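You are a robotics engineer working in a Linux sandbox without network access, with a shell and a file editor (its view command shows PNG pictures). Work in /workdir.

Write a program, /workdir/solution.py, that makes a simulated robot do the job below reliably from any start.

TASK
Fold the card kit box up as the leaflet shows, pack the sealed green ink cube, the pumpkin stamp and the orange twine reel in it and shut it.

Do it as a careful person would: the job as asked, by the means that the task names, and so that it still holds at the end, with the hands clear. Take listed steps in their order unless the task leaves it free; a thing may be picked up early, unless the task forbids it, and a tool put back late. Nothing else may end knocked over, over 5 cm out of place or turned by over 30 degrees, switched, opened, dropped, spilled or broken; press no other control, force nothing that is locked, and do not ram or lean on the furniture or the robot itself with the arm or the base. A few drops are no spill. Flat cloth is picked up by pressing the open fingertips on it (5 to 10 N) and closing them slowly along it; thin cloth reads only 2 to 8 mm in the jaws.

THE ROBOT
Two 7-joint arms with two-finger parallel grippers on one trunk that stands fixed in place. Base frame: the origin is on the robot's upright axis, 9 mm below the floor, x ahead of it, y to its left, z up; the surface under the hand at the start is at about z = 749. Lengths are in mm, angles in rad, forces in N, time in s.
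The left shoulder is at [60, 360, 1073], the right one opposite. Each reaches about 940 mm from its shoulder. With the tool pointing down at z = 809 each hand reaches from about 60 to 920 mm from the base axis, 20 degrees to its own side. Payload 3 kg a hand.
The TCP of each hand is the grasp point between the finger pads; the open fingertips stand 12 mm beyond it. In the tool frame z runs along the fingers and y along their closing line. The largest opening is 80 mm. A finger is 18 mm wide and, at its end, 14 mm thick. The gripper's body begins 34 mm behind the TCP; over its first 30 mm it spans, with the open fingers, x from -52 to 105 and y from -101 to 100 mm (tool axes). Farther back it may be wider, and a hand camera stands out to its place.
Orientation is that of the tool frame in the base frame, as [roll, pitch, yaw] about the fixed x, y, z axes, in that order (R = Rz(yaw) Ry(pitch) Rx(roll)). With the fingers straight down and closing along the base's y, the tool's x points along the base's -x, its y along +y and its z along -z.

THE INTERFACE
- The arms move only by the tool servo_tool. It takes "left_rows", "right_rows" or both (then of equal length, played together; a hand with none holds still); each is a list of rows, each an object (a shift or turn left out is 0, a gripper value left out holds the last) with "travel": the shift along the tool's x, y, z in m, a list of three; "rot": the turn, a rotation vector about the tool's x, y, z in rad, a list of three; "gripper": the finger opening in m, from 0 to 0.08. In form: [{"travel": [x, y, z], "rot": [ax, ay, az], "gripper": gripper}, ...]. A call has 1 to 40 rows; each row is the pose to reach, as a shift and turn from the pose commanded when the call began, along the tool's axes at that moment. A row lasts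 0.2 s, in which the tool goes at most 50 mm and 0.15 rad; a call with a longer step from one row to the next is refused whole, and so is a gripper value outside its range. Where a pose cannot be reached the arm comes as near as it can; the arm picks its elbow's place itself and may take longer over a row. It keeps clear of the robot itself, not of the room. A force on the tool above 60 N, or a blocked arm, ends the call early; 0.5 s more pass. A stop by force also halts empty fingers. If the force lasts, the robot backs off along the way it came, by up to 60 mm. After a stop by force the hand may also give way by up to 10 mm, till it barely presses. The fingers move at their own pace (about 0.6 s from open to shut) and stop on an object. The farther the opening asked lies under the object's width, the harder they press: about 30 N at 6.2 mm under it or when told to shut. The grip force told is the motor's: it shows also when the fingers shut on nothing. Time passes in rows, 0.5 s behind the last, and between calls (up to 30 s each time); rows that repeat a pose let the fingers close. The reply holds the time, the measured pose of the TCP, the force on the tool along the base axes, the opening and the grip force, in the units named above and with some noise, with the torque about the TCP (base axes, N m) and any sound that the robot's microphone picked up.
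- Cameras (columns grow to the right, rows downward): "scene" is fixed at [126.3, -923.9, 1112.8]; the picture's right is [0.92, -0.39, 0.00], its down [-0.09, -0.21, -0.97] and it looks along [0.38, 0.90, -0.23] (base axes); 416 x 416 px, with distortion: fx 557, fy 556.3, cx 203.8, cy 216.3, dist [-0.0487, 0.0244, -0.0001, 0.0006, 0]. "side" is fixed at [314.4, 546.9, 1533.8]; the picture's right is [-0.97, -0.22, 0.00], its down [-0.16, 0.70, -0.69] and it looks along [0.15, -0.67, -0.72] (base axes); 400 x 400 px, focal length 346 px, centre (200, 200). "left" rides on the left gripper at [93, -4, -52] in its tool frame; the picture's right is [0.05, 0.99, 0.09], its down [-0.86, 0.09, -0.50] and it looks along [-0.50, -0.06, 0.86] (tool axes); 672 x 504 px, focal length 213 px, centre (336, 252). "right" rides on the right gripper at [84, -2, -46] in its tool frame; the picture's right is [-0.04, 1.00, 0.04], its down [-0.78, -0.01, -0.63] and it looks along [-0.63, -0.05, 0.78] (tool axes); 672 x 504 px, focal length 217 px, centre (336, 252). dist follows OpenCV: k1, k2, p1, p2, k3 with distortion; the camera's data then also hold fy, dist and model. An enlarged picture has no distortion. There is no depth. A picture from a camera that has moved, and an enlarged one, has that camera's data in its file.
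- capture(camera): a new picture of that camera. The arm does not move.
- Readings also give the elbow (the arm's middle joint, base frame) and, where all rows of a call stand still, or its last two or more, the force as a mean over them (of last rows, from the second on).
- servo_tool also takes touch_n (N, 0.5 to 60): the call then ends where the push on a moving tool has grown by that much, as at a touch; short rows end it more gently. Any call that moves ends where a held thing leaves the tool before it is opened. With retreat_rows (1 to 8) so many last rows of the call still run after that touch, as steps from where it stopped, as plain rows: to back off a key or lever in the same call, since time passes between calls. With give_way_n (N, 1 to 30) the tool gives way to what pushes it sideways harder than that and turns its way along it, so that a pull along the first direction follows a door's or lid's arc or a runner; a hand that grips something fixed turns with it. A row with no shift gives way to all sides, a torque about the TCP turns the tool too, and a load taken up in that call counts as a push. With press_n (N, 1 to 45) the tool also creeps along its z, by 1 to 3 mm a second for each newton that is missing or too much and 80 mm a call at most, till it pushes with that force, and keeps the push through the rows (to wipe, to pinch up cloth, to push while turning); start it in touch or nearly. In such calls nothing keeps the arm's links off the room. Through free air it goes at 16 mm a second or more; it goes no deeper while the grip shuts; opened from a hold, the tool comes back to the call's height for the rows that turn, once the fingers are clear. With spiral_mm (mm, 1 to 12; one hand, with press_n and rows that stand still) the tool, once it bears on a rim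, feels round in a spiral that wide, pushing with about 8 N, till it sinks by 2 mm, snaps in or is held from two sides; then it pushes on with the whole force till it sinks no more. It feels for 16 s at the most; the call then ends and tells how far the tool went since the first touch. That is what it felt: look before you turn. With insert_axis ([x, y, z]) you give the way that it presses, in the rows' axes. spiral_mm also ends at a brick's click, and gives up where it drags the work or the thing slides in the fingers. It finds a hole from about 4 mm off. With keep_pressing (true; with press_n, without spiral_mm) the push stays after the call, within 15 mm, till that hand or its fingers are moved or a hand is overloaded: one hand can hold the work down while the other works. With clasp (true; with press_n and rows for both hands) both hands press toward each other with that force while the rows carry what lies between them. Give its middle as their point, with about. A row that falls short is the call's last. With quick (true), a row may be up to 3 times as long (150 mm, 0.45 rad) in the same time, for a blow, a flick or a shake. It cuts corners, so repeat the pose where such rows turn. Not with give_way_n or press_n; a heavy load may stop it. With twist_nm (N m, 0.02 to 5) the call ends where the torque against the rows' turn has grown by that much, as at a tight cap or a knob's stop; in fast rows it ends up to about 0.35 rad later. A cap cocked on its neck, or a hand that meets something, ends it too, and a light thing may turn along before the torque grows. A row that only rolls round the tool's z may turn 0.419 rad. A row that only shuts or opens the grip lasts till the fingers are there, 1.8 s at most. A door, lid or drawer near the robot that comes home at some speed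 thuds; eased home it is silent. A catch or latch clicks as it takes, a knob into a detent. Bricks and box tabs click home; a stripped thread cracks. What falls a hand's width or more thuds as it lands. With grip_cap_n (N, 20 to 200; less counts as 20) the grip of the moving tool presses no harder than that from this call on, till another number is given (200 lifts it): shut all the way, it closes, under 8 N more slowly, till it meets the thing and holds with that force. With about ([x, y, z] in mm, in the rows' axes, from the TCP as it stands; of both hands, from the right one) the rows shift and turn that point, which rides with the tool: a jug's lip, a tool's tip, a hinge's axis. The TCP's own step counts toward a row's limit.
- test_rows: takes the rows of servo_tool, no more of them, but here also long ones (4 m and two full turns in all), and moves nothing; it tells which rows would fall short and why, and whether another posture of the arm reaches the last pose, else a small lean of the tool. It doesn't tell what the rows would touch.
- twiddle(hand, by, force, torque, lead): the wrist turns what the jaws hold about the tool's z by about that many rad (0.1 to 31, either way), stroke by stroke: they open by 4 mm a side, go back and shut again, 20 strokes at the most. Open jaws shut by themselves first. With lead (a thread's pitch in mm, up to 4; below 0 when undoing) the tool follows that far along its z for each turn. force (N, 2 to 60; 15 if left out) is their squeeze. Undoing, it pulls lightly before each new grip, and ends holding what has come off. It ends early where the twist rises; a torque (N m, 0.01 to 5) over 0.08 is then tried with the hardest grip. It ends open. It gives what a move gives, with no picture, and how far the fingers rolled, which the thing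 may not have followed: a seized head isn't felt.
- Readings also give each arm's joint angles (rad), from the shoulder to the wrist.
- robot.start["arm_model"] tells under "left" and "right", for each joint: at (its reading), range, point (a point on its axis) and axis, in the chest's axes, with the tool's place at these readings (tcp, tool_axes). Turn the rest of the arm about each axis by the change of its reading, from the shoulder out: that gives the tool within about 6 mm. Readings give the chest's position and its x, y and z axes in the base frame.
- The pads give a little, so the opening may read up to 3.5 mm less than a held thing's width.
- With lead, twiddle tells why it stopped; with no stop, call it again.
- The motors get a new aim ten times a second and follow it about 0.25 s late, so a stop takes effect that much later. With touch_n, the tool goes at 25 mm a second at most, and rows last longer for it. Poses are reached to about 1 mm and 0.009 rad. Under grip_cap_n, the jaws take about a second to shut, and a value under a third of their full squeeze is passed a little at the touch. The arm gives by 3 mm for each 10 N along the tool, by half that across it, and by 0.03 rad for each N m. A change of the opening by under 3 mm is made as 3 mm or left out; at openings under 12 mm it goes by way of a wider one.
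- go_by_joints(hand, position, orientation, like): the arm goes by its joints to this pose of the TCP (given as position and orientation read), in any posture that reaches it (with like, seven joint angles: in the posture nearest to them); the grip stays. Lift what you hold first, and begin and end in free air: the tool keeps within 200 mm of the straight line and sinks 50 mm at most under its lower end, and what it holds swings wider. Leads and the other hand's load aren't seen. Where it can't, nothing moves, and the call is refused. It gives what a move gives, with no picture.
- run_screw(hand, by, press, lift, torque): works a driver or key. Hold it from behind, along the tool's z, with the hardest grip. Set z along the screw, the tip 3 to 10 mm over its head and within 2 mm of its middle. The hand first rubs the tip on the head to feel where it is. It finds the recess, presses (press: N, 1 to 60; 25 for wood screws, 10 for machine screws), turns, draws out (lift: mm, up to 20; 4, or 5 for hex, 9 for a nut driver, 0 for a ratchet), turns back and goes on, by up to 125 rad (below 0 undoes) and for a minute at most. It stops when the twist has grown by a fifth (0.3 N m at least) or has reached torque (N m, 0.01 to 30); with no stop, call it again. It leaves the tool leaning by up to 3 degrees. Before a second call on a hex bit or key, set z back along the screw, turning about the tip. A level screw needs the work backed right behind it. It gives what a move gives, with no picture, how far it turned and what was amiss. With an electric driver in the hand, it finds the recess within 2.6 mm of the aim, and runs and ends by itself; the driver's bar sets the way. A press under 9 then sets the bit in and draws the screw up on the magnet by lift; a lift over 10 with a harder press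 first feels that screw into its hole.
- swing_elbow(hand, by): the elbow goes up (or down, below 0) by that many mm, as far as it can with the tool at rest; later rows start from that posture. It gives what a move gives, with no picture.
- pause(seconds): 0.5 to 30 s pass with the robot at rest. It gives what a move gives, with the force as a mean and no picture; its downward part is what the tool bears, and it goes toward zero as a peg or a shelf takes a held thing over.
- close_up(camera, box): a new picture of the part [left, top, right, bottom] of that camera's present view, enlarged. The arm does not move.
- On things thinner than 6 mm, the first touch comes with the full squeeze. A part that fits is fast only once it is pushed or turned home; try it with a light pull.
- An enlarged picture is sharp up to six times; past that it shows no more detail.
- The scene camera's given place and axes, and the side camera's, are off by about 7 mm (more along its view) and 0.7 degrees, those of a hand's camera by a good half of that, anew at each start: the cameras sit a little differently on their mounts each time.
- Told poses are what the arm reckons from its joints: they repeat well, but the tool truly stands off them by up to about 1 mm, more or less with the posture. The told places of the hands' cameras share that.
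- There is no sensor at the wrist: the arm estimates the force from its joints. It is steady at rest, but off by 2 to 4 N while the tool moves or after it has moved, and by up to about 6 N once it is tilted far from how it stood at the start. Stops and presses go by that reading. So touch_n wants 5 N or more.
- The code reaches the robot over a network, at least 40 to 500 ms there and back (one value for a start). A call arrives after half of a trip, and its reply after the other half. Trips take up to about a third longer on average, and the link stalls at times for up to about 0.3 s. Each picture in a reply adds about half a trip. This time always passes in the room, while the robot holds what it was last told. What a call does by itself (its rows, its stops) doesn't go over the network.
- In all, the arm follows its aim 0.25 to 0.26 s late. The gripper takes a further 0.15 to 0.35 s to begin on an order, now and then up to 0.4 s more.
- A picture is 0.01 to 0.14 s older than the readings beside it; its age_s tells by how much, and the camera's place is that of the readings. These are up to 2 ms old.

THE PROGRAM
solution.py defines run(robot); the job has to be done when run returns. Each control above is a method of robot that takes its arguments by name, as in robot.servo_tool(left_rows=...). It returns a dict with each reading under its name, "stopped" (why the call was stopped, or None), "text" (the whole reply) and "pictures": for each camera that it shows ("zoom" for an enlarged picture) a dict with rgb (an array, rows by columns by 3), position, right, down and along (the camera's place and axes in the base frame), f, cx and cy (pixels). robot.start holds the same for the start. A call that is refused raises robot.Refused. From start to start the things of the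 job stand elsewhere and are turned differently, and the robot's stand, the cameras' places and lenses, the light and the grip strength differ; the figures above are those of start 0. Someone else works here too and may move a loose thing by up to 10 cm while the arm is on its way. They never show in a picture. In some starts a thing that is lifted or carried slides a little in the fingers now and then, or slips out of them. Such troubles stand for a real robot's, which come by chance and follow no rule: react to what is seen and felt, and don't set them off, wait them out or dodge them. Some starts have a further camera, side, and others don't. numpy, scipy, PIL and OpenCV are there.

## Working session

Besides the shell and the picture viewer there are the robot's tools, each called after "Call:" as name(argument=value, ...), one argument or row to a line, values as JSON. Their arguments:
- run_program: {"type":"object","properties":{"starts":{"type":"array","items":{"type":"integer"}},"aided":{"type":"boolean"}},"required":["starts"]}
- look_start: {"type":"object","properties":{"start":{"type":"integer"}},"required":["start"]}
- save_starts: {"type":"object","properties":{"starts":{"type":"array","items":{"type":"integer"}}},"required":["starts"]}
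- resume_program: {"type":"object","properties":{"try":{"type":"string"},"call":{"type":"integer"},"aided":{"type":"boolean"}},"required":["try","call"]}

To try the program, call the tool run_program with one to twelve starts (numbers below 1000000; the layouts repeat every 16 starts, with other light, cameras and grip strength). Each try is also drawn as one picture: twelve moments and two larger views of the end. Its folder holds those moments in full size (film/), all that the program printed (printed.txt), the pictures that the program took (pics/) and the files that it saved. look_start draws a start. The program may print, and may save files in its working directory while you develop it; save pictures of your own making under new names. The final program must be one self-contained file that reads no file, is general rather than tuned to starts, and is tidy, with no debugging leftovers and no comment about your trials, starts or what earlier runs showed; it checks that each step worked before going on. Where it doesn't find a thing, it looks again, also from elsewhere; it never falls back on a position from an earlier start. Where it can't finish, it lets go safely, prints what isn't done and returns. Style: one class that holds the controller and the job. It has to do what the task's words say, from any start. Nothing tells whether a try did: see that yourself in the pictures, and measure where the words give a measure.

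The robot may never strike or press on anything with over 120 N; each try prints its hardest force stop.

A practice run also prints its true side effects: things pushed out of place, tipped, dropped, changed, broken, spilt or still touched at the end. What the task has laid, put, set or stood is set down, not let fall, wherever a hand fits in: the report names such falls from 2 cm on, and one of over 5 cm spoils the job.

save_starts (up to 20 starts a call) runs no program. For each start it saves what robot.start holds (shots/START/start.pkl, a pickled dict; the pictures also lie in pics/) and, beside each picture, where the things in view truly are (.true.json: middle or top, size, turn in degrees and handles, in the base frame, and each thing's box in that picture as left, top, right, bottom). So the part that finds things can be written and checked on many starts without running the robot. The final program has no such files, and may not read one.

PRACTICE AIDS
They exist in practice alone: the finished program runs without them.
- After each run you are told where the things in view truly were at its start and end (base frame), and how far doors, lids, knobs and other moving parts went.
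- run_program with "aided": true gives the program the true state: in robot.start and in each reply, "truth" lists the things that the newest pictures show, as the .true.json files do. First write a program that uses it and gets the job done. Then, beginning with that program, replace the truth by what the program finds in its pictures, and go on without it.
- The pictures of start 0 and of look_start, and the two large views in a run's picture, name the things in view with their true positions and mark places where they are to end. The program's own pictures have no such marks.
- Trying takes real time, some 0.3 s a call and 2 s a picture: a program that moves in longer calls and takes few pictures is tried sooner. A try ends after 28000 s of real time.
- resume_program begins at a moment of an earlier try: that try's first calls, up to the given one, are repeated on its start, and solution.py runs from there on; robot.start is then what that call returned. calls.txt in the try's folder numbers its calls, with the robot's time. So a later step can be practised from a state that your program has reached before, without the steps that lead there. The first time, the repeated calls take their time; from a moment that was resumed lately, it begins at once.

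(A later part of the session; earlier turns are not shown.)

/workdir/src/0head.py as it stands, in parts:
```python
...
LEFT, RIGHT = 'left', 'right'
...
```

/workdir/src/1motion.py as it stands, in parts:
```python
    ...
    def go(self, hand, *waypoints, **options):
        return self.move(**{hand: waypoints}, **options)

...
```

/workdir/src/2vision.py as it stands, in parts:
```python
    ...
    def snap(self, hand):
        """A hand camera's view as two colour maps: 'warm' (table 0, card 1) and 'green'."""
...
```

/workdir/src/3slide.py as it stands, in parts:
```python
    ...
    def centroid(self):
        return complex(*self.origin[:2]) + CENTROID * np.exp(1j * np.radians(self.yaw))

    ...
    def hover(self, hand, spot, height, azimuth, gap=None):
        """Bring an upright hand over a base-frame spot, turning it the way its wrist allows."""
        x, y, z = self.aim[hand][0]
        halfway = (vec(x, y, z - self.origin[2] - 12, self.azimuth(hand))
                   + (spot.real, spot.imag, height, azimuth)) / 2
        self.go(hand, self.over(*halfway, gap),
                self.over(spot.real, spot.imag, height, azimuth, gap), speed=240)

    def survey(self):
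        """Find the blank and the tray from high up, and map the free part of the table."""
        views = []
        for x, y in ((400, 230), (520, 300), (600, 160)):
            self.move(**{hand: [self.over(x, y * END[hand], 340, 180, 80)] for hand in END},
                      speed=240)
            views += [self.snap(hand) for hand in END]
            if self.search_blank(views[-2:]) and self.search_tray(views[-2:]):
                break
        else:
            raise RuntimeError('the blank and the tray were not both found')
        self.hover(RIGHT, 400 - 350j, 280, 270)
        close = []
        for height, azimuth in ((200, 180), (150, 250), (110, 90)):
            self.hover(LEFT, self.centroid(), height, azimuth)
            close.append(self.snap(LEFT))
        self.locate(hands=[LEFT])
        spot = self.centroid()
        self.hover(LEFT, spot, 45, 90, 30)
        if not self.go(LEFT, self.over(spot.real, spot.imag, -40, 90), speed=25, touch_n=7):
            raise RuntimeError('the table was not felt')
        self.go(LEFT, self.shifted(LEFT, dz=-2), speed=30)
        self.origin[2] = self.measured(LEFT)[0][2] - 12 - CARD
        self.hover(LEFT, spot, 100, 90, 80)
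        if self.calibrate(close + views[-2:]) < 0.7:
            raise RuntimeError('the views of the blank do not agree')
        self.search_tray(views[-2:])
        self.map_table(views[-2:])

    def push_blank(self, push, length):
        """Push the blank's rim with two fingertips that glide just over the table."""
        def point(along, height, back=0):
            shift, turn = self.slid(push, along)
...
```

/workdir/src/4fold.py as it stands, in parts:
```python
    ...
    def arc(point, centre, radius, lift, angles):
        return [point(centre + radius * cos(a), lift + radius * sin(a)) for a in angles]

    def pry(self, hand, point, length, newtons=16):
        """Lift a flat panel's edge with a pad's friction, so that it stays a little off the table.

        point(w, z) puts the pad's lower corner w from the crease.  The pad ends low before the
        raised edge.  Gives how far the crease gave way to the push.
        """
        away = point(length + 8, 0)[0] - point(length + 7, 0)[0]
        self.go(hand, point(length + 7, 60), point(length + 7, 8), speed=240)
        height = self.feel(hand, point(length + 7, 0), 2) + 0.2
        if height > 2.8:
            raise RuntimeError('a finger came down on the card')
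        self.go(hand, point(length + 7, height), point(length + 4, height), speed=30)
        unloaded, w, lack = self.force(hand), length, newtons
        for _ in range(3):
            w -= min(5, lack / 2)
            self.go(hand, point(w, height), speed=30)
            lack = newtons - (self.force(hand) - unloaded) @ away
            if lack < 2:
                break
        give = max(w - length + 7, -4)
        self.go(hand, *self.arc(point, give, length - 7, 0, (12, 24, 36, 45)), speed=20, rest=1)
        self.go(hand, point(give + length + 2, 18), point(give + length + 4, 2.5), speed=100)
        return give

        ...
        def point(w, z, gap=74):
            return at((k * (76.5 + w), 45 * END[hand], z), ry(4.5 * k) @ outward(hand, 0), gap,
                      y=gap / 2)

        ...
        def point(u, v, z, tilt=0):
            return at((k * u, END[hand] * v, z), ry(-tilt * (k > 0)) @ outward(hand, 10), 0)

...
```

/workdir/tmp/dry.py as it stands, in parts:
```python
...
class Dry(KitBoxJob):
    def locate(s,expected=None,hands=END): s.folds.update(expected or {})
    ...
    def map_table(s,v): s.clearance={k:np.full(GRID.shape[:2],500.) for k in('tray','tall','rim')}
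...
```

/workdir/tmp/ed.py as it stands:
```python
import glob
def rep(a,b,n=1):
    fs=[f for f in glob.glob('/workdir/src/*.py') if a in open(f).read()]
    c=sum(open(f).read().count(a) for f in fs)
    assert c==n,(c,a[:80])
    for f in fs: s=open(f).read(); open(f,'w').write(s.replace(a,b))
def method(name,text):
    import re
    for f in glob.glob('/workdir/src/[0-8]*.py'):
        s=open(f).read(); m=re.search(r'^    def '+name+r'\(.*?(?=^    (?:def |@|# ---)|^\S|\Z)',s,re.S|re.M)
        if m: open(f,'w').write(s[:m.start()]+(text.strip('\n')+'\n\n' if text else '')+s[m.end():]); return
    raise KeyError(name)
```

```bash
cd /workdir; cat > tmp/l <<'EOF'
#!/bin/bash
# tmp/l RUN [pattern]
for d in /workdir/runs/$1*; do echo "== ${d##*/}"; grep -E "${2:-^[#~!]}" $d/log.txt | cut -c1-${W:-200}; done
EOF
chmod +x tmp/l; tmp/l 068
```

```text
== 068_start16
# 0 lay_out() call 0 t0 elbow0
~ locate q0.28 err[7. -1. 0.]
! lay_out: the box does not look as it should
~ locate q0.28 err[7. -1. 0.]
! lay_out: the box does not look as it should
# end t38 elbow407
== 068_start18
# 0 lay_out() call 0 t0 elbow0
~ locate q0.99 err[2.6 1.3 0.8]
~ calib z741.4 [-0.8 0.4 -0.2 -0.2 -0.3 0.] [-0.4 -1.9 -3.3 0.1 0.7 -0.1] q1.00 err[-0.5 0. 0.7]
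~ plan (524+130j) [(-105.3, 181, -134, 200), (118, 0, -50, 69), (117, -42, -112, 136), (0, 263.5, -28, 30)]
~ locate q0.99 err[-0.6 0.5 0.7]
~ plan (524+130j) [(117, 35, 0, 63), (117, -42, -112, 231), (-117, 35, 0, 26)]
~ locate q0.99 err[0.3 0.4 -0.1]
~ plan (524+130j) [(117, -42, -112, 231), (-117, 35, 0, 26)]
~ locate q0.97 err[0.4 -0.2 0.5]
~ plan (524+130j) [(-117, -42, 112, 40), (-117, 35, 0, 82), (117, -42, -112, 96), (0, 263.5, 28, 26)]
~ locate q0.86 err[0.7 0.4 0.3]
~ plan (524+130j) [(-117, 35, 0, 57), (0, 263.5, -28, 30), (117, -42, -112, 69)]
~ locate q1.00 err[0.8 -0.3 0.7]
~ plan (524+130j) [(0, 263.5, -28, 30), (117, -42, -112, 69)]
~ locate q1.00 err[0.8 -0.7 -0.1]
~ plan (524+130j) [(117, -42, -112, 69)]
~ locate q0.99 err[0.9 0.3 0.1]
~ calib z741.4 [-0.5 0.6 -0.3 -0.1 -0.4 0.3] [2.9 -2.3 -6.6 0. 0.3 -0.2] q1.00 err[0.3 0.5 -0.2]
~ locate q1.00 err[0.3 0.4 -0.3]
# 1 fold_side(-1,) call 81 t140 elbow546
~ locate q1.00 err[-0.3 -0.2 0.2]
# 2 fold_side(1,) call 100 t166 elbow544
~ locate q1.00 err[0.3 -0.2 0.1]
# 3 fold_ears('left',) call 119 t194 elbow543
~ locate q1.00 err[0.3 -0. 0.1]
# 4 fold_ears('right',) call 134 t220 elbow537
~ locate q1.00 err[0.2 -0. 0.1] Rfe=56/62
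# 5 fold_front() call 149 t246 elbow532
# end t246 elbow0
== 068_start19
# 0 lay_out() call 0 t0 elbow0
~ locate q0.25 err[7. -1. 0.]
! lay_out: the box does not look as it should
~ locate q0.25 err[7. -1. 0.]
! lay_out: the box does not look as it should
# end t40 elbow395
== 068_start21
# 0 lay_out() call 0 t0 elbow0
~ locate q0.33 err[3. 4. 1.]
! lay_out: the box does not look as it should
~ locate q0.33 err[3. 4. 1.]
! lay_out: the box does not look as it should
# end t36 elbow365
```

```bash
cd /workdir; cat > tmp/e.py <<'EOF'
from ed import *
rep('''            close.append(self.snap(LEFT))
        self.locate(hands=[LEFT])
''','''            close.append(self.snap(LEFT))
''')
rep('''        self.hover(LEFT, spot, 100, 90, 80)
''','''        self.hover(LEFT, spot, 130, 90, 80)
''')
rep('''        self.map_table(views[-2:])
''','''        self.map_table(views[-2:])
        self.locate(hands=[LEFT])
        if abs(self.centroid() - spot) > 40:
            raise RuntimeError('the blank moved while the table was felt')
''')
EOF
python3 tmp/e.py; ./mk from=068_start18:5 fails=0 | grep -v CLOSE
```

```text
The box is folded, packed and shut.
dry: 534 s, 327 calls
resume 068_start18 call 149
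```

Call:
resume_program(
  try="068_start18",
  call=149,
  aided=true,
)

```text
start 18: the program ran to its end; ended at 279 s after 24 calls; force stops 0; side effects: kit box is still touched; kit box right side is still touched; picture: runs/069_start18/film.png
truly, at the start (base frame, mm): card kit box middle [652.0, 197.0, 743.0], turned 97.0 degrees; sealed green ink cube middle [655.0, -103.0, 756.0], turned 58.0 degrees; card kit box inside top [651.0, 197.0, 744.0], turned 97.0 degrees; pumpkin stamp middle [566.0, -135.0, 757.0], turned -66.0 degrees; orange twine reel middle [509.0, -125.0, 758.0], turned -23.0 degrees; card kit box right back ear middle [554.0, 282.0, 743.0], turned to 0.0 degrees (shut 90.0, open 0.0); card kit box back wall middle [566.0, 186.0, 743.0], turned to -0.0 degrees (shut 90.0, open 0.0); card kit box right lid wing middle [471.0, 261.0, 743.0], turned to 0.0 degrees (shut 90.0, open 0.0); card kit box lid middle [485.0, 175.0, 743.0], turned to -0.0 degrees (shut 90.0, open 0.0); card kit box right side middle [640.0, 293.0, 743.0], turned to 0.0 degrees (shut 90.0, open 0.0); card kit box left back ear middle [579.0, 90.0, 743.0], turned to 0.0 degrees (shut 90.0, open 0.0); card kit box lid flap middle [408.0, 165.0, 743.0], turned to 0.0 degrees (shut 90.0, open 0.0); card kit box left lid wing middle [493.0, 88.0, 743.0], turned to 0.0 degrees (shut 90.0, open 0.0); card kit box left side middle [665.0, 100.0, 743.0], turned to 0.0 degrees (shut 90.0, open 0.0); card kit box right front ear middle [728.0, 304.0, 743.0], turned to -0.0 degrees (shut 90.0, open 0.0); card kit box front wall middle [739.0, 208.0, 743.0], turned to -0.0 degrees (shut 90.0, open 0.0)
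truly, at the end (base frame, mm): card kit box middle [518.0, 128.0, 743.0], turned 4.0 degrees; sealed green ink cube middle [655.0, -103.0, 756.0], turned 58.0 degrees; card kit box inside top [518.0, 130.0, 744.0], turned 4.0 degrees; pumpkin stamp middle [566.0, -135.0, 757.0], turned -66.0 degrees; orange twine reel middle [509.0, -125.0, 758.0], turned -23.0 degrees; card kit box right side middle [594.0, 134.0, 763.0], turned to 90.3 degrees (shut 90.0, open 0.0); card kit box inner wall middle [528.0, -6.0, 743.0], turned to 1.0 degrees (shut 90.0, open 0.0); card kit box wall top middle [526.0, 17.0, 743.0], turned to 0.6 degrees (shut 90.0, open 0.0); card kit box right back ear middle [568.0, 208.0, 763.0], turned to 59.0 degrees (shut 90.0, open 0.0); card kit box front wall middle [525.0, 41.0, 743.0], turned to 0.0 degrees (shut 90.0, open 0.0); card kit box left front ear middle [457.0, 48.0, 771.0], turned to 61.4 degrees (shut 90.0, open 0.0); card kit box back wall middle [511.0, 215.0, 743.0], turned to 0.0 degrees (shut 90.0, open 0.0); card kit box right front ear middle [577.0, 57.0, 763.0], turned to 62.0 degrees (shut 90.0, open 0.0); card kit box left back ear middle [444.0, 197.0, 770.0], turned to 60.5 degrees (shut 90.0, open 0.0); card kit box left side middle [432.0, 122.0, 761.0], turned to 61.4 degrees (shut 90.0, open 0.0); card kit box lid middle [505.0, 297.0, 743.0], turned to -0.0 degrees (shut 90.0, open 0.0)
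truly, parts that move: card kit box right back ear turns from 90 (shut) to 0 (open) degrees: 0 at the start, 0 to 111 on the way, 59 at the end; card kit box back wall turns from 90 (shut) to 0 (open) degrees: -0 at the start, -0 to -0 on the way, 0 at the end; card kit box right lid wing turns from 90 (shut) to 0 (open) degrees: 0 at the start, 0 to 0 on the way, 0 at the end; card kit box lid turns from 90 (shut) to 0 (open) degrees: -0 at the start, -0 to -0 on the way, -0 at the end; card kit box right side turns from 90 (shut) to 0 (open) degrees: 0 at the start, 0 to 116.1 on the way, 90.3 at the end; card kit box left back ear turns from 90 (shut) to 0 (open) degrees: 0 at the start, 0 to 113.5 on the way, 60.5 at the end; card kit box lid flap turns from 90 (shut) to 0 (open) degrees: 0 at the start, 0 to 0 on the way, -0 at the end; card kit box left lid wing turns from 90 (shut) to 0 (open) degrees: 0 at the start, 0 to 0 on the way, -0 at the end
fold_front: the front wall is not between the fingers
```

```bash
cd /workdir; tmp/l 069 .
```

```text
== 069_start18
# 5 fold_front() call 149 t247 elbow0
150 hold_floor:764 r[ 0.4 -42.3 82.8] F[-1 -2 0] g60.0 w-0.9 | Rs=62 Ls=61 Rfe=62 Lfe=62 Rbe=59 Lbe=60 box[520 128 743 4 0] cube[655 -103 756 58 0] stamp[566 -135 757 -66 0] reel[509 -125 758 -23 0] t
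151 press:269 r[ 0.7 -42. 25.3] F[-1 -3 1] g60.0 w-1.0 |
152 press:273 r[ 0.5 -42.3 16.2] F[-1 -4 21] g59.7 w-1.0 |
153 press:278 r[ 0.4 -42.4 16.2] F[0 -3 25] g59.7 w-1.0 |
154 hold_far_side:850 l[69.3 21. 34.3] F[1 -1 4] g80.1 w-1.1 |
155 hold_far_side:851 l[39.3 22.3 33.] F[3 -3 4] g80.1 w-1.2 | Rs=89
156 press:269 l[38.9 22.3 32.] F[5 -3 6] g80.1 w-1.2 |
157 press:273 l[38.5 21.9 20.3] F[9 -2 27] g78.3 w-1.2 | Rs=92
158 press:278 l[38.3 21.8 20.] F[11 -1 37] g77.7 w-1.2 |
159 release:283 r[ 0.2 -42.7 25.2] F[0 -2 0] g60.0 w-1.0 |
160 release:285 r[ 0.5 -91.9 102.8] F[0 -4 2] g60.0 w-0.9 |
161 travel:258 r[-25.2 -134.9 105.] F[1 -3 2] g60.0 w-0.8 |
162 pry:784 r[-25.3 -135.4 22.6] F[1 -3 0] g60.0 w-1.0 |
163 feel:289 r[-25.6 -135.6 15.3] F[-1 -5 8] g60.3 w-1.0 |
164 pry:788 r[-25.1 -132.1 16.] F[0 -2 -1] g60.0 w-1.0 |
165 pry:792 r[-25.1 -126.3 15.5] F[-2 -10 0] g61.5 w-1.0 |
166 pry:792 r[-24.8 -125.7 15.5] F[-4 -13 1] g62.4 w-1.0 | box[518 128 743 4 0]
167 pry:797 r[-25.2 -108.8 44.9] F[-1 -2 1] g60.0 w-0.9 |
168 pry:798 r[-25.4 -132.4 16.7] F[0 -4 1] g60.0 w-1.0 |
169 crease_front_wall:867 r[-25.1 -120.1 43.9] F[0 -5 1] g10.5 w-1.0 |
170 crease_front_wall:869 r[-24.9 -122.1 43.1] F[0 -5 0] g0.0 w-1.0 |
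! fold_front: the front wall is not between the fingers
# end t279 elbow532
```

```bash
cd /workdir; grep -n "def " dev/job.py | tr '\n' ' ' | cut -c1-2500; echo; awk '/def crease_front/,/def span|def roll/' dev/job.py | head -40
```

```text
3:    def upright(s,h,lean=12): e=s.END[h]; return ori(90*e,90*e,lean) 4:    def F(s,h): return s.B.T@np.array(s.st[h+'_wrist_force']) 5:    def mv(s,h,ws,**k): return s.go(**{h:ws},**k) 6:    def shift(s,h,d,g=None): 8:    def posture(s,h): 10:    def hold(s,h,v=40,N=28): 17:    def unhold(s,h): 19:    def side(s,h,k): 30:    def ear(s,h,k): 38:    def drag(s,du,dv): 45:    def sides(s): 48:    def ears(s): 52:    def look(s): 54:    def free(s,up=None): 60:    def hold2(s,h,u,v,g,lean,N=28): 67:    def hold_far(s,v=26,lean=20): 69:        def P(u,z): 74:    def crease_front(s,u=-25): 94:    def roll(s,first=True): 96:        def P(u,d,z,az=0,tilt=24,lean=16): 104:    def lock(s): 114:    def pull(s,dv): 118:    def press(s,h,w,N=38): 125:    def pry(s,h,P,L,N=16): 140:    def wing(s,k,v=204): 147:    def wall(s,N=36,dv=0,over=True): 151:    def flap(s): 166:    def hold_lid(s,u): 171:    def flap_over(s): 178:    def on_lid(s,al,ga,d,l): 181:    def raise_lid(s): 189:    def release(s,h,up=8): 191:    def back_ear(s,k): 197:    def palm(s,u,e,l,back=0): 202:    def snap(s,tag=''): 204:    def shut(s,err=(0,0,0),test=False): 230:    def tuck(s): 

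    def crease_front(s,u=-25):
        h='right'
        P=lambda d,z,lean=5,g=60: at((u,d-66.5,z),ori(180,270,lean),(0,-g/2,12),g)
        s.place(h,P(-96,90))
        s.mv(h,[P(-96,8)],v=200)
        s.mv(h,[P(-96,-1)],v=30); p,R=s.loc(h,1); z=(p+R@A(0,-30,12))[2]+.5; print(z)
        s.mv(h,[P(-96,z),P(-90,z),P(-84.5,z+.3)],v=30,tag='pre')
        s.mv(h,[P(-84.5,8)],v=16,hold=1,tag='p1')
        s.mv(h,[P(-93,6),P(-93,z),P(-85,z)],v=30,tag='pre2')
        s.mv(h,[P(-83,13),P(-77,25),P(-69,30,10)],v=30,tag='p2')
        s.mv(h,[P(-60,31,16),P(-54,30,20)],v=40,tag='p3')
        if s.T['card kit box wall top']['now']<25: raise Abort()
        s.mv(h,[P(-54,30,20,g) for g in(50,40,30,20,10)],v=40,tag='narrow')
        K=lambda a,l,g=0: at((u,-66.5-41*cs(a),1.5+41*sn(a)),ori(180,270,l),(0,0,12+30),g)
        s.mv(h,[K(2,20)],hold=3,grip_cap_n=20,tag='pinch')
        s.mv(h,[K(15,20),K(30,20)],v=40,tag='k30')
        s.mv(h,[K(45,20),K(60,17)],v=40,tag='k60')
        s.mv(h,[K(75,12),K(90,5)],v=40,tag='k90')
        s.mv(h,[K(100,3)],v=40,hold=5,tag='k100')
        s.mv(h,[K(85,10,40)]*3,v=60); s.mv(h,s.shift(h,(0,-30,35)),tag='rel')
    def roll(s,first=True):
```

```bash
cd /workdir; tmp/p 033 | cut -c1-220 | head -24; tmp/p 035 | cut -c1-220 | head -24
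```

```text
2 look: | Rs=59 Ls=55 Rfe=58 Lfe=58 Rbe=62 Lbe=60 box[525, 205, 737],2,0
4 place: l[0 41 52] F[0 0 -0] g69 | Rs=59
5 place: r[-39 -107 85] F[0 -1 0] g0 | 
8 hold far: l[36 35 15] F[-0 2 20] g80 rot1 | Rs=59 Ls=55 Rfe=58 Lfe=58 Lbe=60 box[503, 205, 737],2,0
10 pre: r[ 1 -163 12] F[-3 -17 6] g0 | 
11 p0: r[ 1 -161 19] F[-0 -12 -0] g0 | Lfe=58 fw=2 wt=2 iw=2 box[503, 206, 737],2,0
12 p1: r[ 1 -153 45] F[-0 -10 2] g0 | fw=8 wt=14 iw=14
13 rest: r[ -0 -167 12] F[-3 0 4] g0 | fw=0 wt=-0 iw=0
14 p2: r[ 0 -114 72] F[0 -2 0] g0 | Rs=59 Rfe=58 fw=0 wt=2 iw=20 box[504, 207, 737],3,0
15 tilt: r[-82 -91 56] F[-0 -0 -0] g79 | Ls=50 Lfe=64 wt=2 iw=20
16 up: r[-81 -77 60] F[-4 -10 1] g79 rot1 | Ls=62 Lfe=87 Rbe=62 fw=0 bw=0 box[502, 211, 737],-1,0
17 side in: r[-57 -75 61] F[-15 -11 5] g80 rot2 | Rs=59 Ls=92 Lfe=95 Rbe=62 bw=0 box[506, 214, 737],-1,0
19 look: | box[507, 214, 737],-1,0
20 roll: r[-53 -68 61] F[-14 -19 7] g80 rot2 | Lfe=95 box[507, 214, 737],-2,0
21 roll: r[-49 -62 59] F[-14 -20 8] g80 rot2 | Lfe=95 box[508, 215, 737],-2,0
22 roll: r[-41 -51 54 ] F[-1 -1 0 ] g79 | Ls=61 Lfe=115 box[506, 214, 737],-2,0
23 roll: r[-38 -44 48] F[-0 -1 1] g79 | Ls=55 Lfe=127
25 look: | Lfe=127
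2 look: | Rs=59 Ls=55 Rfe=58 Lfe=58 Rbe=62 Lbe=60 box[525, 205, 737],2,0
4 place: l[0 41 52] F[0 0 -1 ] g69 | Rs=59
5 place: r[-39 -107 84] F[-0 -1 0] g0 | 
9 hold: r[ 0 -42 16] F[-5 -6 26] g69 | Rfe=58 box[525, 206, 737],2,0
12 hold far: l[38 36 16] F[3 -0 18] g80 | Rs=90
1
16 pre: r[ 0 -161 13] F[-0 -6 0] g0 | Rs=89
17 p1: r[ -0 -154 30] F[-1 0 0] g0 | fw=1 wt=1 iw=1
18 rest: r[ 0 -170 13] F[-0 -1 -0] g0 | 
19 p2: r[ 0 -155 38] F[-1 -6 0] g0 | Rs=89 Rfe=58 fw=6 wt=14 iw=12
20 p3: r[ -0 -127 66] F[-0 0 -0] g0 | Rs=89 Rfe=58 fw=-0 wt=18 iw=-1 box[524, 206, 737],2,0
21 p4: r[ 0 -113 72] F[0 -2 -0] g0 | 
23 look: | 
```

```bash
cd /workdir; cat tmp/p; for r in 033 035 036; do grep -hE "^[0-9]+ (pre|p1|pre2|p2|p3|narrow|pinch)|^-?[0-9.]+$" runs/${r}_*/printed.txt | cut -c1-200 | tr -s ' '; echo; done
```

```text
#!/bin/sh
# compact print: tmp/p RUN [grep]
grep -E "${2:-.}" /workdir/runs/$(printf %03d $1)_*/printed.txt | sed -E 's/ w-?[0-9.]+//g; s/ e\[[^]]*\]//g; s/ [A-Za-z]+=[-0-9]+\?//g; s/([0-9])\.[0-9]?/\1/g'
2.12378682550003
65 pre: r[-24.9 -125.8 16. ] e[0.1 -3.6 -1. ] F[-1.7 -9. 1.2] g61.2 w-1.0 | 
66 p1: r[-24.4 -125.3 20.8] e[0.6 -3.2 -1.8] F[-3. -9.9 -0.5] g61.2 w-1.0 | fw=2 wt=1 iw=1 box[526, 205, 737],2,0
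67 pre2: r[-25.1 -125.4 16.1] e[-0.1 -2.7 -0.6] F[-2.2 -8. 1.6] g61.2 w-1.0 | fw=1 box[526, 206, 737],2,0
68 p2: r[-24.4 -110.2 48.2] e[0.6 -2.2 1.2] F[0.1 -9. 3.7] g60.8 w-0.9 | fw=-0 wt=28 iw=24
69 p3: r[-24.6 -97.1 51.6] e[0.4 -0.7 0.1] F[-1.5 -4.7 0.1] g60.5 w-0.9 | fw=8 wt=34 iw=24
70 narrow: r[-25.1 -120.3 42.7] e[-0.1 -0.4 -0.3] F[-1.4 -2.9 -1. ] g10.1 w-1.0 | fw=11 wt=34 iw=20
71 pinch: r[-24.7 -120.9 42.6] e[0.3 0.9 0.2] F[0.4 -0.9 -0.5] g2.7 w-1.0 | fw=11 wt=36 iw=23

2.237070895043477
75 pre: r[-24.5 -125.5 16.4] e[0.5 -3.4 -0.7] F[-2.4 -10. 1.7] g60.8 w-1.0 | Rs=90 box[526, 206, 737],2,0
76 p1: r[-25. -125.2 20.4] e[0. -3. -2.2] F[-1.1 -7.9 -1.2] g60.8 w-1.0 | fw=2 wt=1 iw=1
77 pre2: r[-24.1 -125.2 16.3] e[0.9 -2.6 -0.5] F[-0.2 -7.3 2. ] g60.8 w-1.0 | fw=1
78 p2: r[-23.9 -111.2 47.5] e[1.1 -3.2 0.5] F[-0.2 -9.3 2.3] g60.8 w-0.9 | Rs=90 fw=-0 wt=24 iw=26 box[526, 207, 737],2,0
79 p3: r[-24.3 -97.5 52.3] e[0.7 -1.1 0.8] F[-0.5 -6.4 2.5] g60.5 w-1.0 | fw=4 wt=29 iw=36
80 narrow: r[-24.7 -120.5 43.1] e[0.3 -0.6 0.1] F[0.8 -1.2 1.3] g9.4 w-1.0 | Rs=90 fw=5 wt=33 iw=31
81 pinch: r[-25.3 -122.1 41.6] e[-0.3 -0.3 -0.8] F[0.2 -3.2 1.1] g2.7 w-1.0 | Rs=89 fw=6 wt=34 iw=31 box[525, 207, 737],2,0

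2.023786825500121
71 pre: r[-24.4 -125.4 16.2] e[0.6 -3.3 -0.7] F[-2.2 -7.7 0.4] g60.5 w-1.0 | 
72 p1: r[-24.7 -125. 21.1] e[0.3 -2.9 -1.5] F[-2. -7.4 -0.8] g60.5 w-1.0 | Rs=88 fw=2 wt=1 iw=1
73 pre2: r[-24.3 -125.2 16.1] e[0.7 -2.6 -0.5] F[-1.1 -7.6 0.2] g60.5 w-1.0 | Rs=88 fw=1
74 p2: r[-23.7 -110.8 47.7] e[1.3 -2.8 0.7] F[-1.8 -7.3 2.7] g60.5 w-0.9 | fw=0 wt=27 iw=22 box[524, 207, 737],2,0
75 p3: r[-24.6 -97.3 50.9] e[0.4 -0.9 -0.6] F[0.4 -4.7 0.6] g60.1 w-1.0 | Rs=87 Rfe=58 fw=9 wt=33 iw=22
76 narrow: r[-24.8 -120.2 42.6] e[0.2 -0.3 -0.4] F[0. -2.1 -0.7] g10.5 w-1.0 | Rs=87 Rfe=58 fw=9 wt=38 iw=18
77 pinch: r[-24.9 -120.9 42.1] e[0.1 0.9 -0.3] F[0.7 3.2 0.4] g2.7 w-1.0 | Rs=88 fw=9 wt=39 iw=21
```

```bash
cd /workdir; cat > tmp/e.py <<'EOF'
from ed import *
rep('''        self.go(hand, *self.arc(point, give, length - 7, 0, (12, 24, 36, 45)), speed=20, rest=1)
''','''        self.go(hand, point(w, 8), speed=16, rest=1)
        self.go(hand, point(w + 10, 6), point(w + 10, height), speed=40)
        self.go(hand, point(w, height), speed=30)
        self.go(hand, *self.arc(point, give, length - 7, 0, (12, 24, 36, 45)), speed=24, rest=1)
''')
rep('''        point(w, z) puts the pad's lower corner w from the crease.  The pad ends low before the
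        raised edge.  Gives how far the crease gave way to the push.
''','''        point(w, z) puts the pad's lower corner w from the crease.  A short first lift lets the pad
        get lower on the edge for the second, and it ends low before the raised edge.  Gives how
        far the crease gave way to the push.
''')
EOF
python3 tmp/e.py; ./mk from=068_start18:5 fails=0 | grep -v CLOSE
```

```text
The box is folded, packed and shut.
dry: 557 s, 345 calls
resume 068_start18 call 149
```

Call:
resume_program(
  try="068_start18",
  call=149,
  aided=true,
)

```text
start 18: the program ran to its end; ended at 580 s after 216 calls; force stops 0; side effects: kit box lid is still touched; picture: runs/070_start18/film.png
truly, at the start (base frame, mm): card kit box middle [652.0, 197.0, 743.0], turned 97.0 degrees; sealed green ink cube middle [655.0, -103.0, 756.0], turned 58.0 degrees; card kit box inside top [651.0, 197.0, 744.0], turned 97.0 degrees; pumpkin stamp middle [566.0, -135.0, 757.0], turned -66.0 degrees; orange twine reel middle [509.0, -125.0, 758.0], turned -23.0 degrees; card kit box right back ear middle [554.0, 282.0, 743.0], turned to 0.0 degrees (shut 90.0, open 0.0); card kit box back wall middle [566.0, 186.0, 743.0], turned to -0.0 degrees (shut 90.0, open 0.0); card kit box right lid wing middle [471.0, 261.0, 743.0], turned to 0.0 degrees (shut 90.0, open 0.0); card kit box lid middle [485.0, 175.0, 743.0], turned to -0.0 degrees (shut 90.0, open 0.0); card kit box right side middle [640.0, 293.0, 743.0], turned to 0.0 degrees (shut 90.0, open 0.0); card kit box left back ear middle [579.0, 90.0, 743.0], turned to 0.0 degrees (shut 90.0, open 0.0); card kit box lid flap middle [408.0, 165.0, 743.0], turned to 0.0 degrees (shut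 90.0, open 0.0); card kit box left lid wing middle [493.0, 88.0, 743.0], turned to 0.0 degrees (shut 90.0, open 0.0); card kit box left side middle [665.0, 100.0, 743.0], turned to 0.0 degrees (shut 90.0, open 0.0); card kit box right front ear middle [728.0, 304.0, 743.0], turned to -0.0 degrees (shut 90.0, open 0.0); card kit box front wall middle [739.0, 208.0, 743.0], turned to -0.0 degrees (shut 90.0, open 0.0)
truly, at the end (base frame, mm): card kit box middle [523.0, 124.0, 743.0], turned -3.0 degrees; sealed green ink cube middle [526.0, 154.0, 754.0], turned 87.0 degrees; card kit box inside top [523.0, 126.0, 744.0], turned -3.0 degrees; pumpkin stamp middle [485.0, 119.0, 756.0], turned -3.0 degrees; orange twine reel middle [563.0, 112.0, 757.0], turned 59.0 degrees; card kit box left lid wing middle [441.0, 149.0, 830.0], turned to 42.8 degrees (shut 90.0, open 0.0); card kit box right lid wing middle [607.0, 140.0, 830.0], turned to 42.9 degrees (shut 90.0, open 0.0); card kit box right side middle [600.0, 120.0, 763.0], turned to 88.5 degrees (shut 90.0, open 0.0); card kit box left side middle [446.0, 128.0, 763.0], turned to 88.5 degrees (shut 90.0, open 0.0); card kit box right back ear middle [580.0, 184.0, 764.0], turned to 90.0 degrees (shut 90.0, open 0.0); card kit box left back ear middle [473.0, 190.0, 764.0], turned to 90.0 degrees (shut 90.0, open 0.0); card kit box lid middle [525.0, 154.0, 834.0], turned to 34.6 degrees (shut 90.0, open 0.0); card kit box left front ear middle [469.0, 63.0, 764.0], turned to 89.5 degrees (shut 90.0, open 0.0); card kit box lid flap middle [522.0, 106.0, 874.0], turned to 92.1 degrees (shut 90.0, open 0.0); card kit box right front ear middle [571.0, 58.0, 764.0], turned to 89.5 degrees (shut 90.0, open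 0.0); card kit box wall top middle [520.0, 60.0, 784.0], turned to 81.1 degrees (shut 90.0, open 0.0)
truly, parts that move: card kit box right back ear turns from 90 (shut) to 0 (open) degrees: 0 at the start, 0 to 162.5 on the way, 90 at the end; card kit box back wall turns from 90 (shut) to 0 (open) degrees: -0 at the start, -0.4 to 91.1 on the way, 42.5 at the end; card kit box right lid wing turns from 90 (shut) to 0 (open) degrees: 0 at the start, 0 to 87 on the way, 42.9 at the end; card kit box lid turns from 90 (shut) to 0 (open) degrees: -0 at the start, -0 to 40 on the way, 34.6 at the end; card kit box right side turns from 90 (shut) to 0 (open) degrees: 0 at the start, 0 to 92 on the way, 88.5 at the end; card kit box left back ear turns from 90 (shut) to 0 (open) degrees: 0 at the start, 0 to 162.2 on the way, 90 at the end; card kit box lid flap turns from 90 (shut) to 0 (open) degrees: 0 at the start, -2.2 to 170.7 on the way, 92.1 at the end; card kit box left lid wing turns from 90 (shut) to 0 (open) degrees: 0 at the start, 0 to 85.5 on the way, 42.8 at the end
shut: a pose was out of reach
```

```bash
cd /workdir; tmp/l 070 . | tail -n +18 | head -90
```

```text
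165 pry:793 r[-25.2 -126.6 15.5] F[-1 -10 0] g61.5 w-1.0 |
166 pry:793 r[-24.9 -125.7 15.6] F[-2 -13 0] g62.4 w-1.0 |
167 pry:798 r[-25.1 -125.5 22.1] F[-2 -12 -1] g62.1 w-1.0 | fw=2 wt=2 iw=2
168 pry:799 r[-25.3 -131.2 15.6] F[-1 -1 1] g59.7 w-1.0 | box[518 128 743 4 0]
169 pry:800 r[-23.9 -125.7 15.3] F[-2 -13 5] g62.1 w-1.0 |
170 pry:801 r[-24. -111.9 44.7] F[ 0 -11 5] g61.8 w-1.0 | fw=-0 wt=22 iw=26
171 pry:802 r[-25.4 -132.3 16.] F[-1 -3 1] g60.0 w-1.0 | Rs=90 wt=7 iw=9
172 crease_front_wall:871 r[-24.1 -120.5 43.7] F[1 -5 2] g10.5 w-1.0 | fw=4 wt=42 iw=23
173 crease_front_wall:873 r[-24.8 -122.4 42.] F[1 -6 2] g2.7 w-1.0 |
174 crease_front_wall:876 r[-27.4 -64. 82.5] F[-8 -11 -1] g2.7 w-0.9 | Rs=85 Ls=56 Rfe=90 Lfe=93 fw=91 wt=10 iw=-12 box[516 129 743 4 0]
175 crease_front_wall:878 r[-24.6 -77.2 83.2] F[-1 -4 1] g39.9 w-0.9 | Rfe=85 Lfe=69 fw=59 wt=20 iw=0
176 crease_front_wall:879 r[-25. -107.8 118.2] F[0 -2 1] g79.8 w-0.8 | Rfe=82 Lfe=61 fw=46
~ locate q0.69 err[0.6 -0.1 0.5]
179 roll_inner_wall:889 r[-82.1 -140.5 53.6] F[0 -2 2] g79.8 w-2.1 |
180 roll_inner_wall:890 r[-84.9 -71.3 51.7] F[0 -5 1] g80.1 w-1.9 | Rfe=88 Lfe=84 fw=78 wt=24 iw=2
181 roll_inner_wall:891 r[-48.6 -62.9 53.8] F[-3 -5 1] g80.1 w-1.9 | Ls=91 Lfe=89 fw=88 wt=28
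182 roll_inner_wall:892 r[-39.8 -26.4 44.5] F[-4 -5 7] g80.1 w-1.3 | Rs=89 Rfe=95 fw=91 wt=87 iw=18
183 release:283 l[41.5 20.8 27.1] F[1 0 0] g80.1 w-1.2 | iw=16
184 release:285 l[39.8 151.2 116.4] F[0 -1 1] g80.1 w-0.9 | wt=88
185 lock_inner_wall:904 r[ 2.2 -71.3 52.1] F[-2 -1 3] g79.8 w-1.2 | Rfe=93 wt=96 box[521 132 743 6 0]
186 lock_inner_wall:905 r[ 3.1 -64.3 33.] F[-2 -3 4] g39.6 w-1.3 | Rfe=90 wt=98 iw=34 box[522 120 743 6 0]
187 lock_inner_wall:907 r[ 2.9 -63.2 30.5] F[-4 -4 6] g23.4 w-1.3 | iw=51 box[524 122 743 4 0]
188 lock_inner_wall:909 r[ 2.7 -62.8 23.8] F[-4 0 4] g28.8 w-1.3 |
189 lock_inner_wall:910 r[ 3.1 -63.5 23.6] F[-3 -1 5] g9.3 w-1.3 | Ls=88 wt=72 iw=109 box[523 129 743 4 0]
190 lock_inner_wall:911 r[ 4. -63.1 15.6] F[-4 -6 28] g9.3 w-1.3 | wt=81 iw=100
! heard: click, click
191 lock_inner_wall:912 r[ 4.3 -63.1 15.6] F[-2 -2 5] g9.3 w-1.3 |
192 lock_inner_wall:915 r[ 4.1 -63.4 15.1] F[0 -2 3] g40.2 w-1.3 | box[524 131 743 4 0]
193 lock_inner_wall:916 r[ 2.6 -63.3 81.1] F[-1 -2 0] g40.5 w-1.2 |
194 stand_by:296 l[-0. 234.6 161.8] F[0 -2 1] g80.1 w-0.8 r[-0. -76.7 131.5] F[-3 -3 1] g80.1 w-1.0 |
~ locate q1.00 err[-0.5 -0.6 0.2] Rfe=84/90
# 6 tuck_back_ears() call 196 t324 elbow575
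197 carry_box:948 r[-0.2 -62. 34.4] F[0 -3 1] g39.9 w-1.3 |
198 carry_box:949 r[ 0.4 -62.6 33.9] F[0 -3 1] g9.6 w-1.3 |
199 carry_box:953 r[-0.1 -63.3 33.7] F[0 -2 0] g9.6 w-1.3 | box[524 130 743 0 0]
200 carry_box:954 r[ 0.3 -62.8 33.7] F[0 -1 0] g39.6 w-1.3 |
201 carry_box:955 r[ 0.6 -62.9 81.7] F[1 -2 2] g39.6 w-1.2 |
202 stand_by:296 l[-0.4 235.5 162.] F[-2 0 1] g80.1 w-0.8 r[ 0.6 -75.1 132.1] F[0 -4 2] g79.5 w-1.0 |
~ locate q1.00 err[0.3 -0.6 0.2]
205 hold_wall:770 r[-1. -74.6 85.7] F[0 -2 2] g69.6 w-1.1 |
206 press:269 r[-0.2 -74.5 63.9] F[0 -4 0] g69.6 w-1.2 |
207 press:273 r[-0.2 -75.3 53.1] F[2 -5 18] g69.6 w-1.2 |
208 press:278 r[-0.2 -75.4 52.9] F[2 -5 26] g69.6 w-1.2 |
209 tuck_back_ears:968 l[69.8 116.4 35.7] F[0 1 2] g0.0 w-1.0 |
210 tuck_back_ears:969 l[49.4 34.1 35.6] F[-2 -1 2] g0.0 w-1.0 | Rbe=162
211 tuck_back_ears:970 l[30.1 96.5 81.7] F[0 -2 0] g0.0 w-1.0 | Rbe=87
212 tuck_back_ears:968 l[-70.6 115.9 35.9] F[0 0 1] g0.0 w-1.2 |
213 tuck_back_ears:969 l[-49.4 33.6 36.4] F[1 0 0] g0.0 w-1.2 | Lbe=162
214 tuck_back_ears:970 l[-30.1 96.6 82.4] F[-1 -2 1] g0.0 w-1.0 | Lbe=87
215 release:283 r[-0.2 -75.9 61.5] F[0 -4 0] g69.6 w-1.2 |
216 stand_by:296 l[ 0.1 234.6 162.1] F[-2 0 0] g80.1 w-0.8 r[ 0. -77.3 132.1] F[0 -3 0] g79.5 w-1.0 |
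~ locate q1.00 err[-0. -1.1 0.1]
# 7 crease_back_wall() call 218 t362 elbow537
219 hold_wall:770 r[-0.3 -74.3 85.8] F[-1 -3 0] g69.6 w-1.1 |
220 press:269 r[-0.8 -73.9 62.9] F[0 -4 2] g69.6 w-1.2 |
221 press:273 r[-0.2 -73.5 53.5] F[4 -1 24] g69.6 w-1.2 |
222 press:278 r[-0.2 -73.4 53.3] F[3 -2 37] g69.6 w-1.2 |
223 travel:258 l[-0.4 236.2 105.2] F[2 0 3] g80.1 w-0.8 |
224 pry:785 l[-0.2 234.5 22.5] F[-1 0 2] g74.1 w-1.1 |
225 feel:289 l[ 0.3 235.2 15.4] F[-1 1 6] g74.1 w-1.1 |
226 pry:789 l[ 0. 231.5 16.] F[-1 1 0] g74.1 w-1.1 |
227 pry:793 l[-0.1 226.7 15.8] F[-1 9 3] g76.2 w-1.1 |
228 pry:793 l[ 0.1 225.6 16.1] F[1 13 1] g77.4 w-1.1 |
229 pry:793 l[ 0.6 224.3 15.9] F[0 17 1] g77.7 w-1.1 | Lfe=91
230 pry:798 l[ 0.3 222.7 19.2] F[-1 15 3] g77.7 w-1.2 | lid=2 fl=3
231 pry:799 l[-0.1 226.6 16.1] F[0 -1 1] g74.1 w-1.1 | lid=0 fl=1
232 pry:800 l[ 0.5 223.8 16.1] F[-2 16 0] g77.7 w-1.1 |
233 pry:801 l[ 0.8 212.7 27.3] F[-1 15 6] g77.7 w-1.2 | fl=42 box[524 128 743 0 0]
234 pry:802 l[-0.1 227.7 16.6] F[-1 0 1] g74.4 w-1.1 | fl=17
235 crease_back_wall:990 l[ 0.2 190.4 27.] F[-3 4 6] g75.3 w-1.2 | fl=95
236 crease_back_wall:992 l[ 0.1 224. 34.8] F[-2 1 2] g10.2 w-1.1 | fl=94
237 crease_back_wall:994 l[ 0. 227.9 33.9] F[1 2 2] g2.4 w-1.1 |
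238 crease_back_wall:997 l[-0.7 62.5 197.2] F[-2 0 2] g2.4 w-0.5 | lid=14 fl=-2
239 crease_back_wall:998 l[ 0.4 228.4 34.3] F[1 5 3] g2.4 w-1.1 | lid=0 fl=91
240 crease_back_wall:999 l[-0.6 226.6 32.8] F[1 3 0] g40.8 w-1.1 | fl=58
241 crease_back_wall:1000 l[-0.7 244.8 82.4] F[1 -2 1] g49.8 w-0.9 | lid=2 fl=36
242 release:283 r[-0.4 -74.6 61.5] F[1 -2 0] g69.6 w-1.2 |
243 stand_by:296 l[ 0.1 235. 161.9] F[-2 -2 0] g79.8 w-1.0 r[-0.2 -75.1 132.8] F[0 -3 -1] g79.5 w-1.0 |
~ locate q0.99 err[-0.4 -0.5 -0.1] bw=9/-0?
# 8 fold_lid_rims() call 245 t402 elbow569
246 fold_lid_rims:1033 r[-0.4 131.9 87.2] F[-1 -3 0] g59.4 w-1.0 | bw=8
247 press:269 r[ 0.6 131.8 24.] F[-2 -3 2] g59.4 w-1.1 | box[524 130 749 0 6]
248 press:273 r[ 0.3 131.5 16.6] F[-1 -1 28] g59.7 w-1.1 | box[524 130 755 0 10]
249 press:278 r[ 0.3 131.5 16.6] F[0 -1 38] g59.7 w-1.1 |
250 fold_flap:1010 l[-0.9 280.8 19.6] F[0 -2 1] g49.8 w-1.2 |
251 fold_flap:1011 l[-0.8 220.7 16.6] F[-3 5 13] g49.8 w-1.3 | fl=171
252 fold_flap:1013 l[ 0. 271.6 80.3] F[-1 -1 2] g49.8 w-1.1 | fl=92
253 pry:785 l[76.1 204.6 23.4] F[-2 1 1] g73.8 w-1.1 |
254 feel:289 l[75.7 204. 15.3] F[-3 1 8] g73.2 w-1.1 |
255 pry:789 l[72.8 204.2 15.9] F[-1 -1 2] g73.8 w-1.1 |
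```

```bash
cd /workdir; tmp/l 070 . | awk '/^# 9/,0' | grep -vE "hover|press:26|press:273|stand_by" | cut -c1-170
```

```text
# 9 raise_lid() call 281 t456 elbow624
282 hold_wall:770 r[ 0.2 -74.7 85.9] F[-1 -3 1] g69.6 w-1.1 |
285 press:278 r[-0.1 -74.8 52.7] F[1 -3 33] g69.6 w-1.2 |
286 raise_lid:1063 l[-0.6 257.6 17.1] F[-1 0 1] g69.9 w-1.1 |
287 raise_lid:1064 l[-0.4 229.3 63.] F[0 0 3] g69.9 w-0.9 | lid=5
288 raise_lid:1065 l[-0.6 56.4 78.1] F[-2 8 5] g69.9 w-1.0 | Rbe=100 Lbe=100 iw=98 bw=91 lid=40 box[523 128 744 0 2]
289 raise_lid:1068 l[ 0.1 204.1 101.7] F[0 -1 2] g69.9 w-0.9 | lid=18 box[523 128 743 0 0]
290 release:283 r[ 0.5 -76.1 61.1] F[0 -4 1] g69.6 w-1.2 |
~ locate q1.00 err[0. -0.5 -0.3] Rbe=85/100? Lbe=85/100? bw=43/91?
# 10 pack('ink cube',) call 293 t476 elbow648
~ ink cube [ 1.3 0.3 -89.8 -1.4 -2.8 0.4]
~ stamp [ 0.9 -0.8 180. 0.8 0.4 -0.6]
~ twine reel [0.1 -0.6 24.2 1.6 2.2 0.5]
300 pick:1165 r[133.3 -229.4 50.5] F[-2 -1 0] g49.5 w-1.0 |
301 pick:1166 r[133.8 -229.5 26.5] F[-1 -3 0] g49.5 w-1.0 |
302 pick:1168 r[133.8 -229.6 26.] F[-1 -3 0] g32.1 w-1.0 |
303 pack:1179 r[133.2 -229.9 71.7] F[1 -1 0] g32.1 w-1.0 | cube[655 -104 801 58 0]
~ locate q0.99 err[-0.1 -1.1 -0.3]
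307 pack:1187 r[0.8 29.7 37.7] F[-1 -3 1] g32.1 w-1.1 | cube[524 156 763 90 1]
308 pack:1188 r[0.9 30.8 29.1] F[-1 -3 0] g32.1 w-1.1 | cube[524 157 754 90 1]
309 pack:1192 r[1. 30.7 29.1] F[-1 -3 0] g41.1 w-1.1 |
310 pack:1194 r[0.7 15.2 88.5] F[-1 -1 0] g41.1 w-1.0 |
~ locate q1.00 err[-0. -0.9 -0.3]
# 11 pack('stamp',) call 313 t502 elbow559
~ stamp [ 1. -0.9 180.3 0.7 0.4 -0.7]
~ twine reel [0.2 -0.8 22. 1.6 2.1 0.5]
320 pick:1165 r[ 45.1 -260.4 49.8] F[1 -3 1] g50.1 w-1.2 |
321 pick:1166 r[ 45. -260.8 20.3] F[-1 -3 1] g50.1 w-1.2 |
322 pick:1168 r[ 44.8 -260.8 20.3] F[-1 -3 2] g32.1 w-1.2 |
323 pack:1179 r[ 45.3 -260.4 66.6] F[-1 -1 1] g32.1 w-1.2 | stamp[567 -135 804 -66 0]
~ locate q0.94 err[0.1 -0.9 -0.4]
327 pack:1187 r[-39.8 -6.3 34.1] F[2 -3 0] g32.1 w-1.3 | stamp[485 121 771 0 0]
328 pack:1188 r[-40. -6.2 19.] F[1 -2 0] g32.1 w-1.3 | stamp[484 121 756 0 0]
329 pack:1192 r[-39.3 -6.3 18.9] F[0 -3 0] g41.1 w-1.3 |
330 pack:1194 r[-39.6 -21. 79.] F[0 -1 0] g41.1 w-1.2 |
~ locate q1.00 err[0.2 -0.8 -0.2]
# 12 pack('twine reel',) call 333 t532 elbow558
~ twine reel [-0.1 -0.5 30.1 1.7 2.3 0.3]
340 pick:1165 r[-13.7 -252.7 50.1] F[-1 -2 1] g54.9 w-1.2 |
341 pick:1166 r[-13.2 -252.7 25.6] F[0 -1 0] g54.9 w-1.2 |
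342 pick:1168 r[-13.4 -253.1 25.5] F[0 -1 0] g33.9 w-1.2 |
343 pack:1179 r[-13.5 -252.4 71.9] F[-1 -2 0] g33.9 w-1.1 | reel[509 -125 805 -23 0]
~ locate q0.95 err[0. -0.7 -0.6]
347 pack:1187 r[40.6 -4.1 37.9] F[-1 -2 -2] g33.9 w-1.2 | reel[563 123 769 62 0]
348 pack:1188 r[40.4 -4.6 25.7] F[0 -2 0] g33.9 w-1.2 | reel[563 122 757 62 0]
349 pack:1192 r[40.4 -4.6 25.6] F[0 -2 0] g42.9 w-1.2 | reel[563 118 757 61 0]
350 pack:1194 r[41.5 -20. 85.4] F[1 -1 0] g42.9 w-1.1 |
~ locate q1.00 err[0.3 -0.7 -0.2]
# 13 shut() call 353 t561 elbow558
354 hold_wall:770 r[ 0.5 -76.1 84.7] F[1 -3 1] g69.9 w-1.1 |
357 press:278 r[-0. -76.4 51.7] F[4 -3 25] g69.9 w-1.1 | cube[524 157 756 90 1]
358 lower_lid:1219 l[115.8 235.9 89.5] F[-2 -1 3] g0.0 w-0.9 |
359 lower_lid:1220 l[118.2 112.3 90.1] F[-1 0 -1] g0.0 w-1.0 | Rbe=89 lid=27
360 lower_lid:1221 l[117.3 0.5 94.4] F[0 1 4] g0.0 w-0.8 | lid=36
361 release:283 r[-0.1 -76.4 60.3] F[-1 -4 0] g69.9 w-1.1 | cube[524 157 754 89 0]
362 release:285 r[-114.3 5.7 96.4] F[-2 -1 0] g20.1 w-0.7 | Lbe=90 box[523 124 743 -3 0] cube[526 154 754 87 0] stamp[485 119 756 -3 0] reel[563 112 757 59 0]
! right hand out of reach, approached as far as the arm can: row 18 (row 18: the arm would meet the other arm; short by 3.0 mm and 0.0 rad)
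! shut: a pose was out of reach
# end t579 elbow557
```

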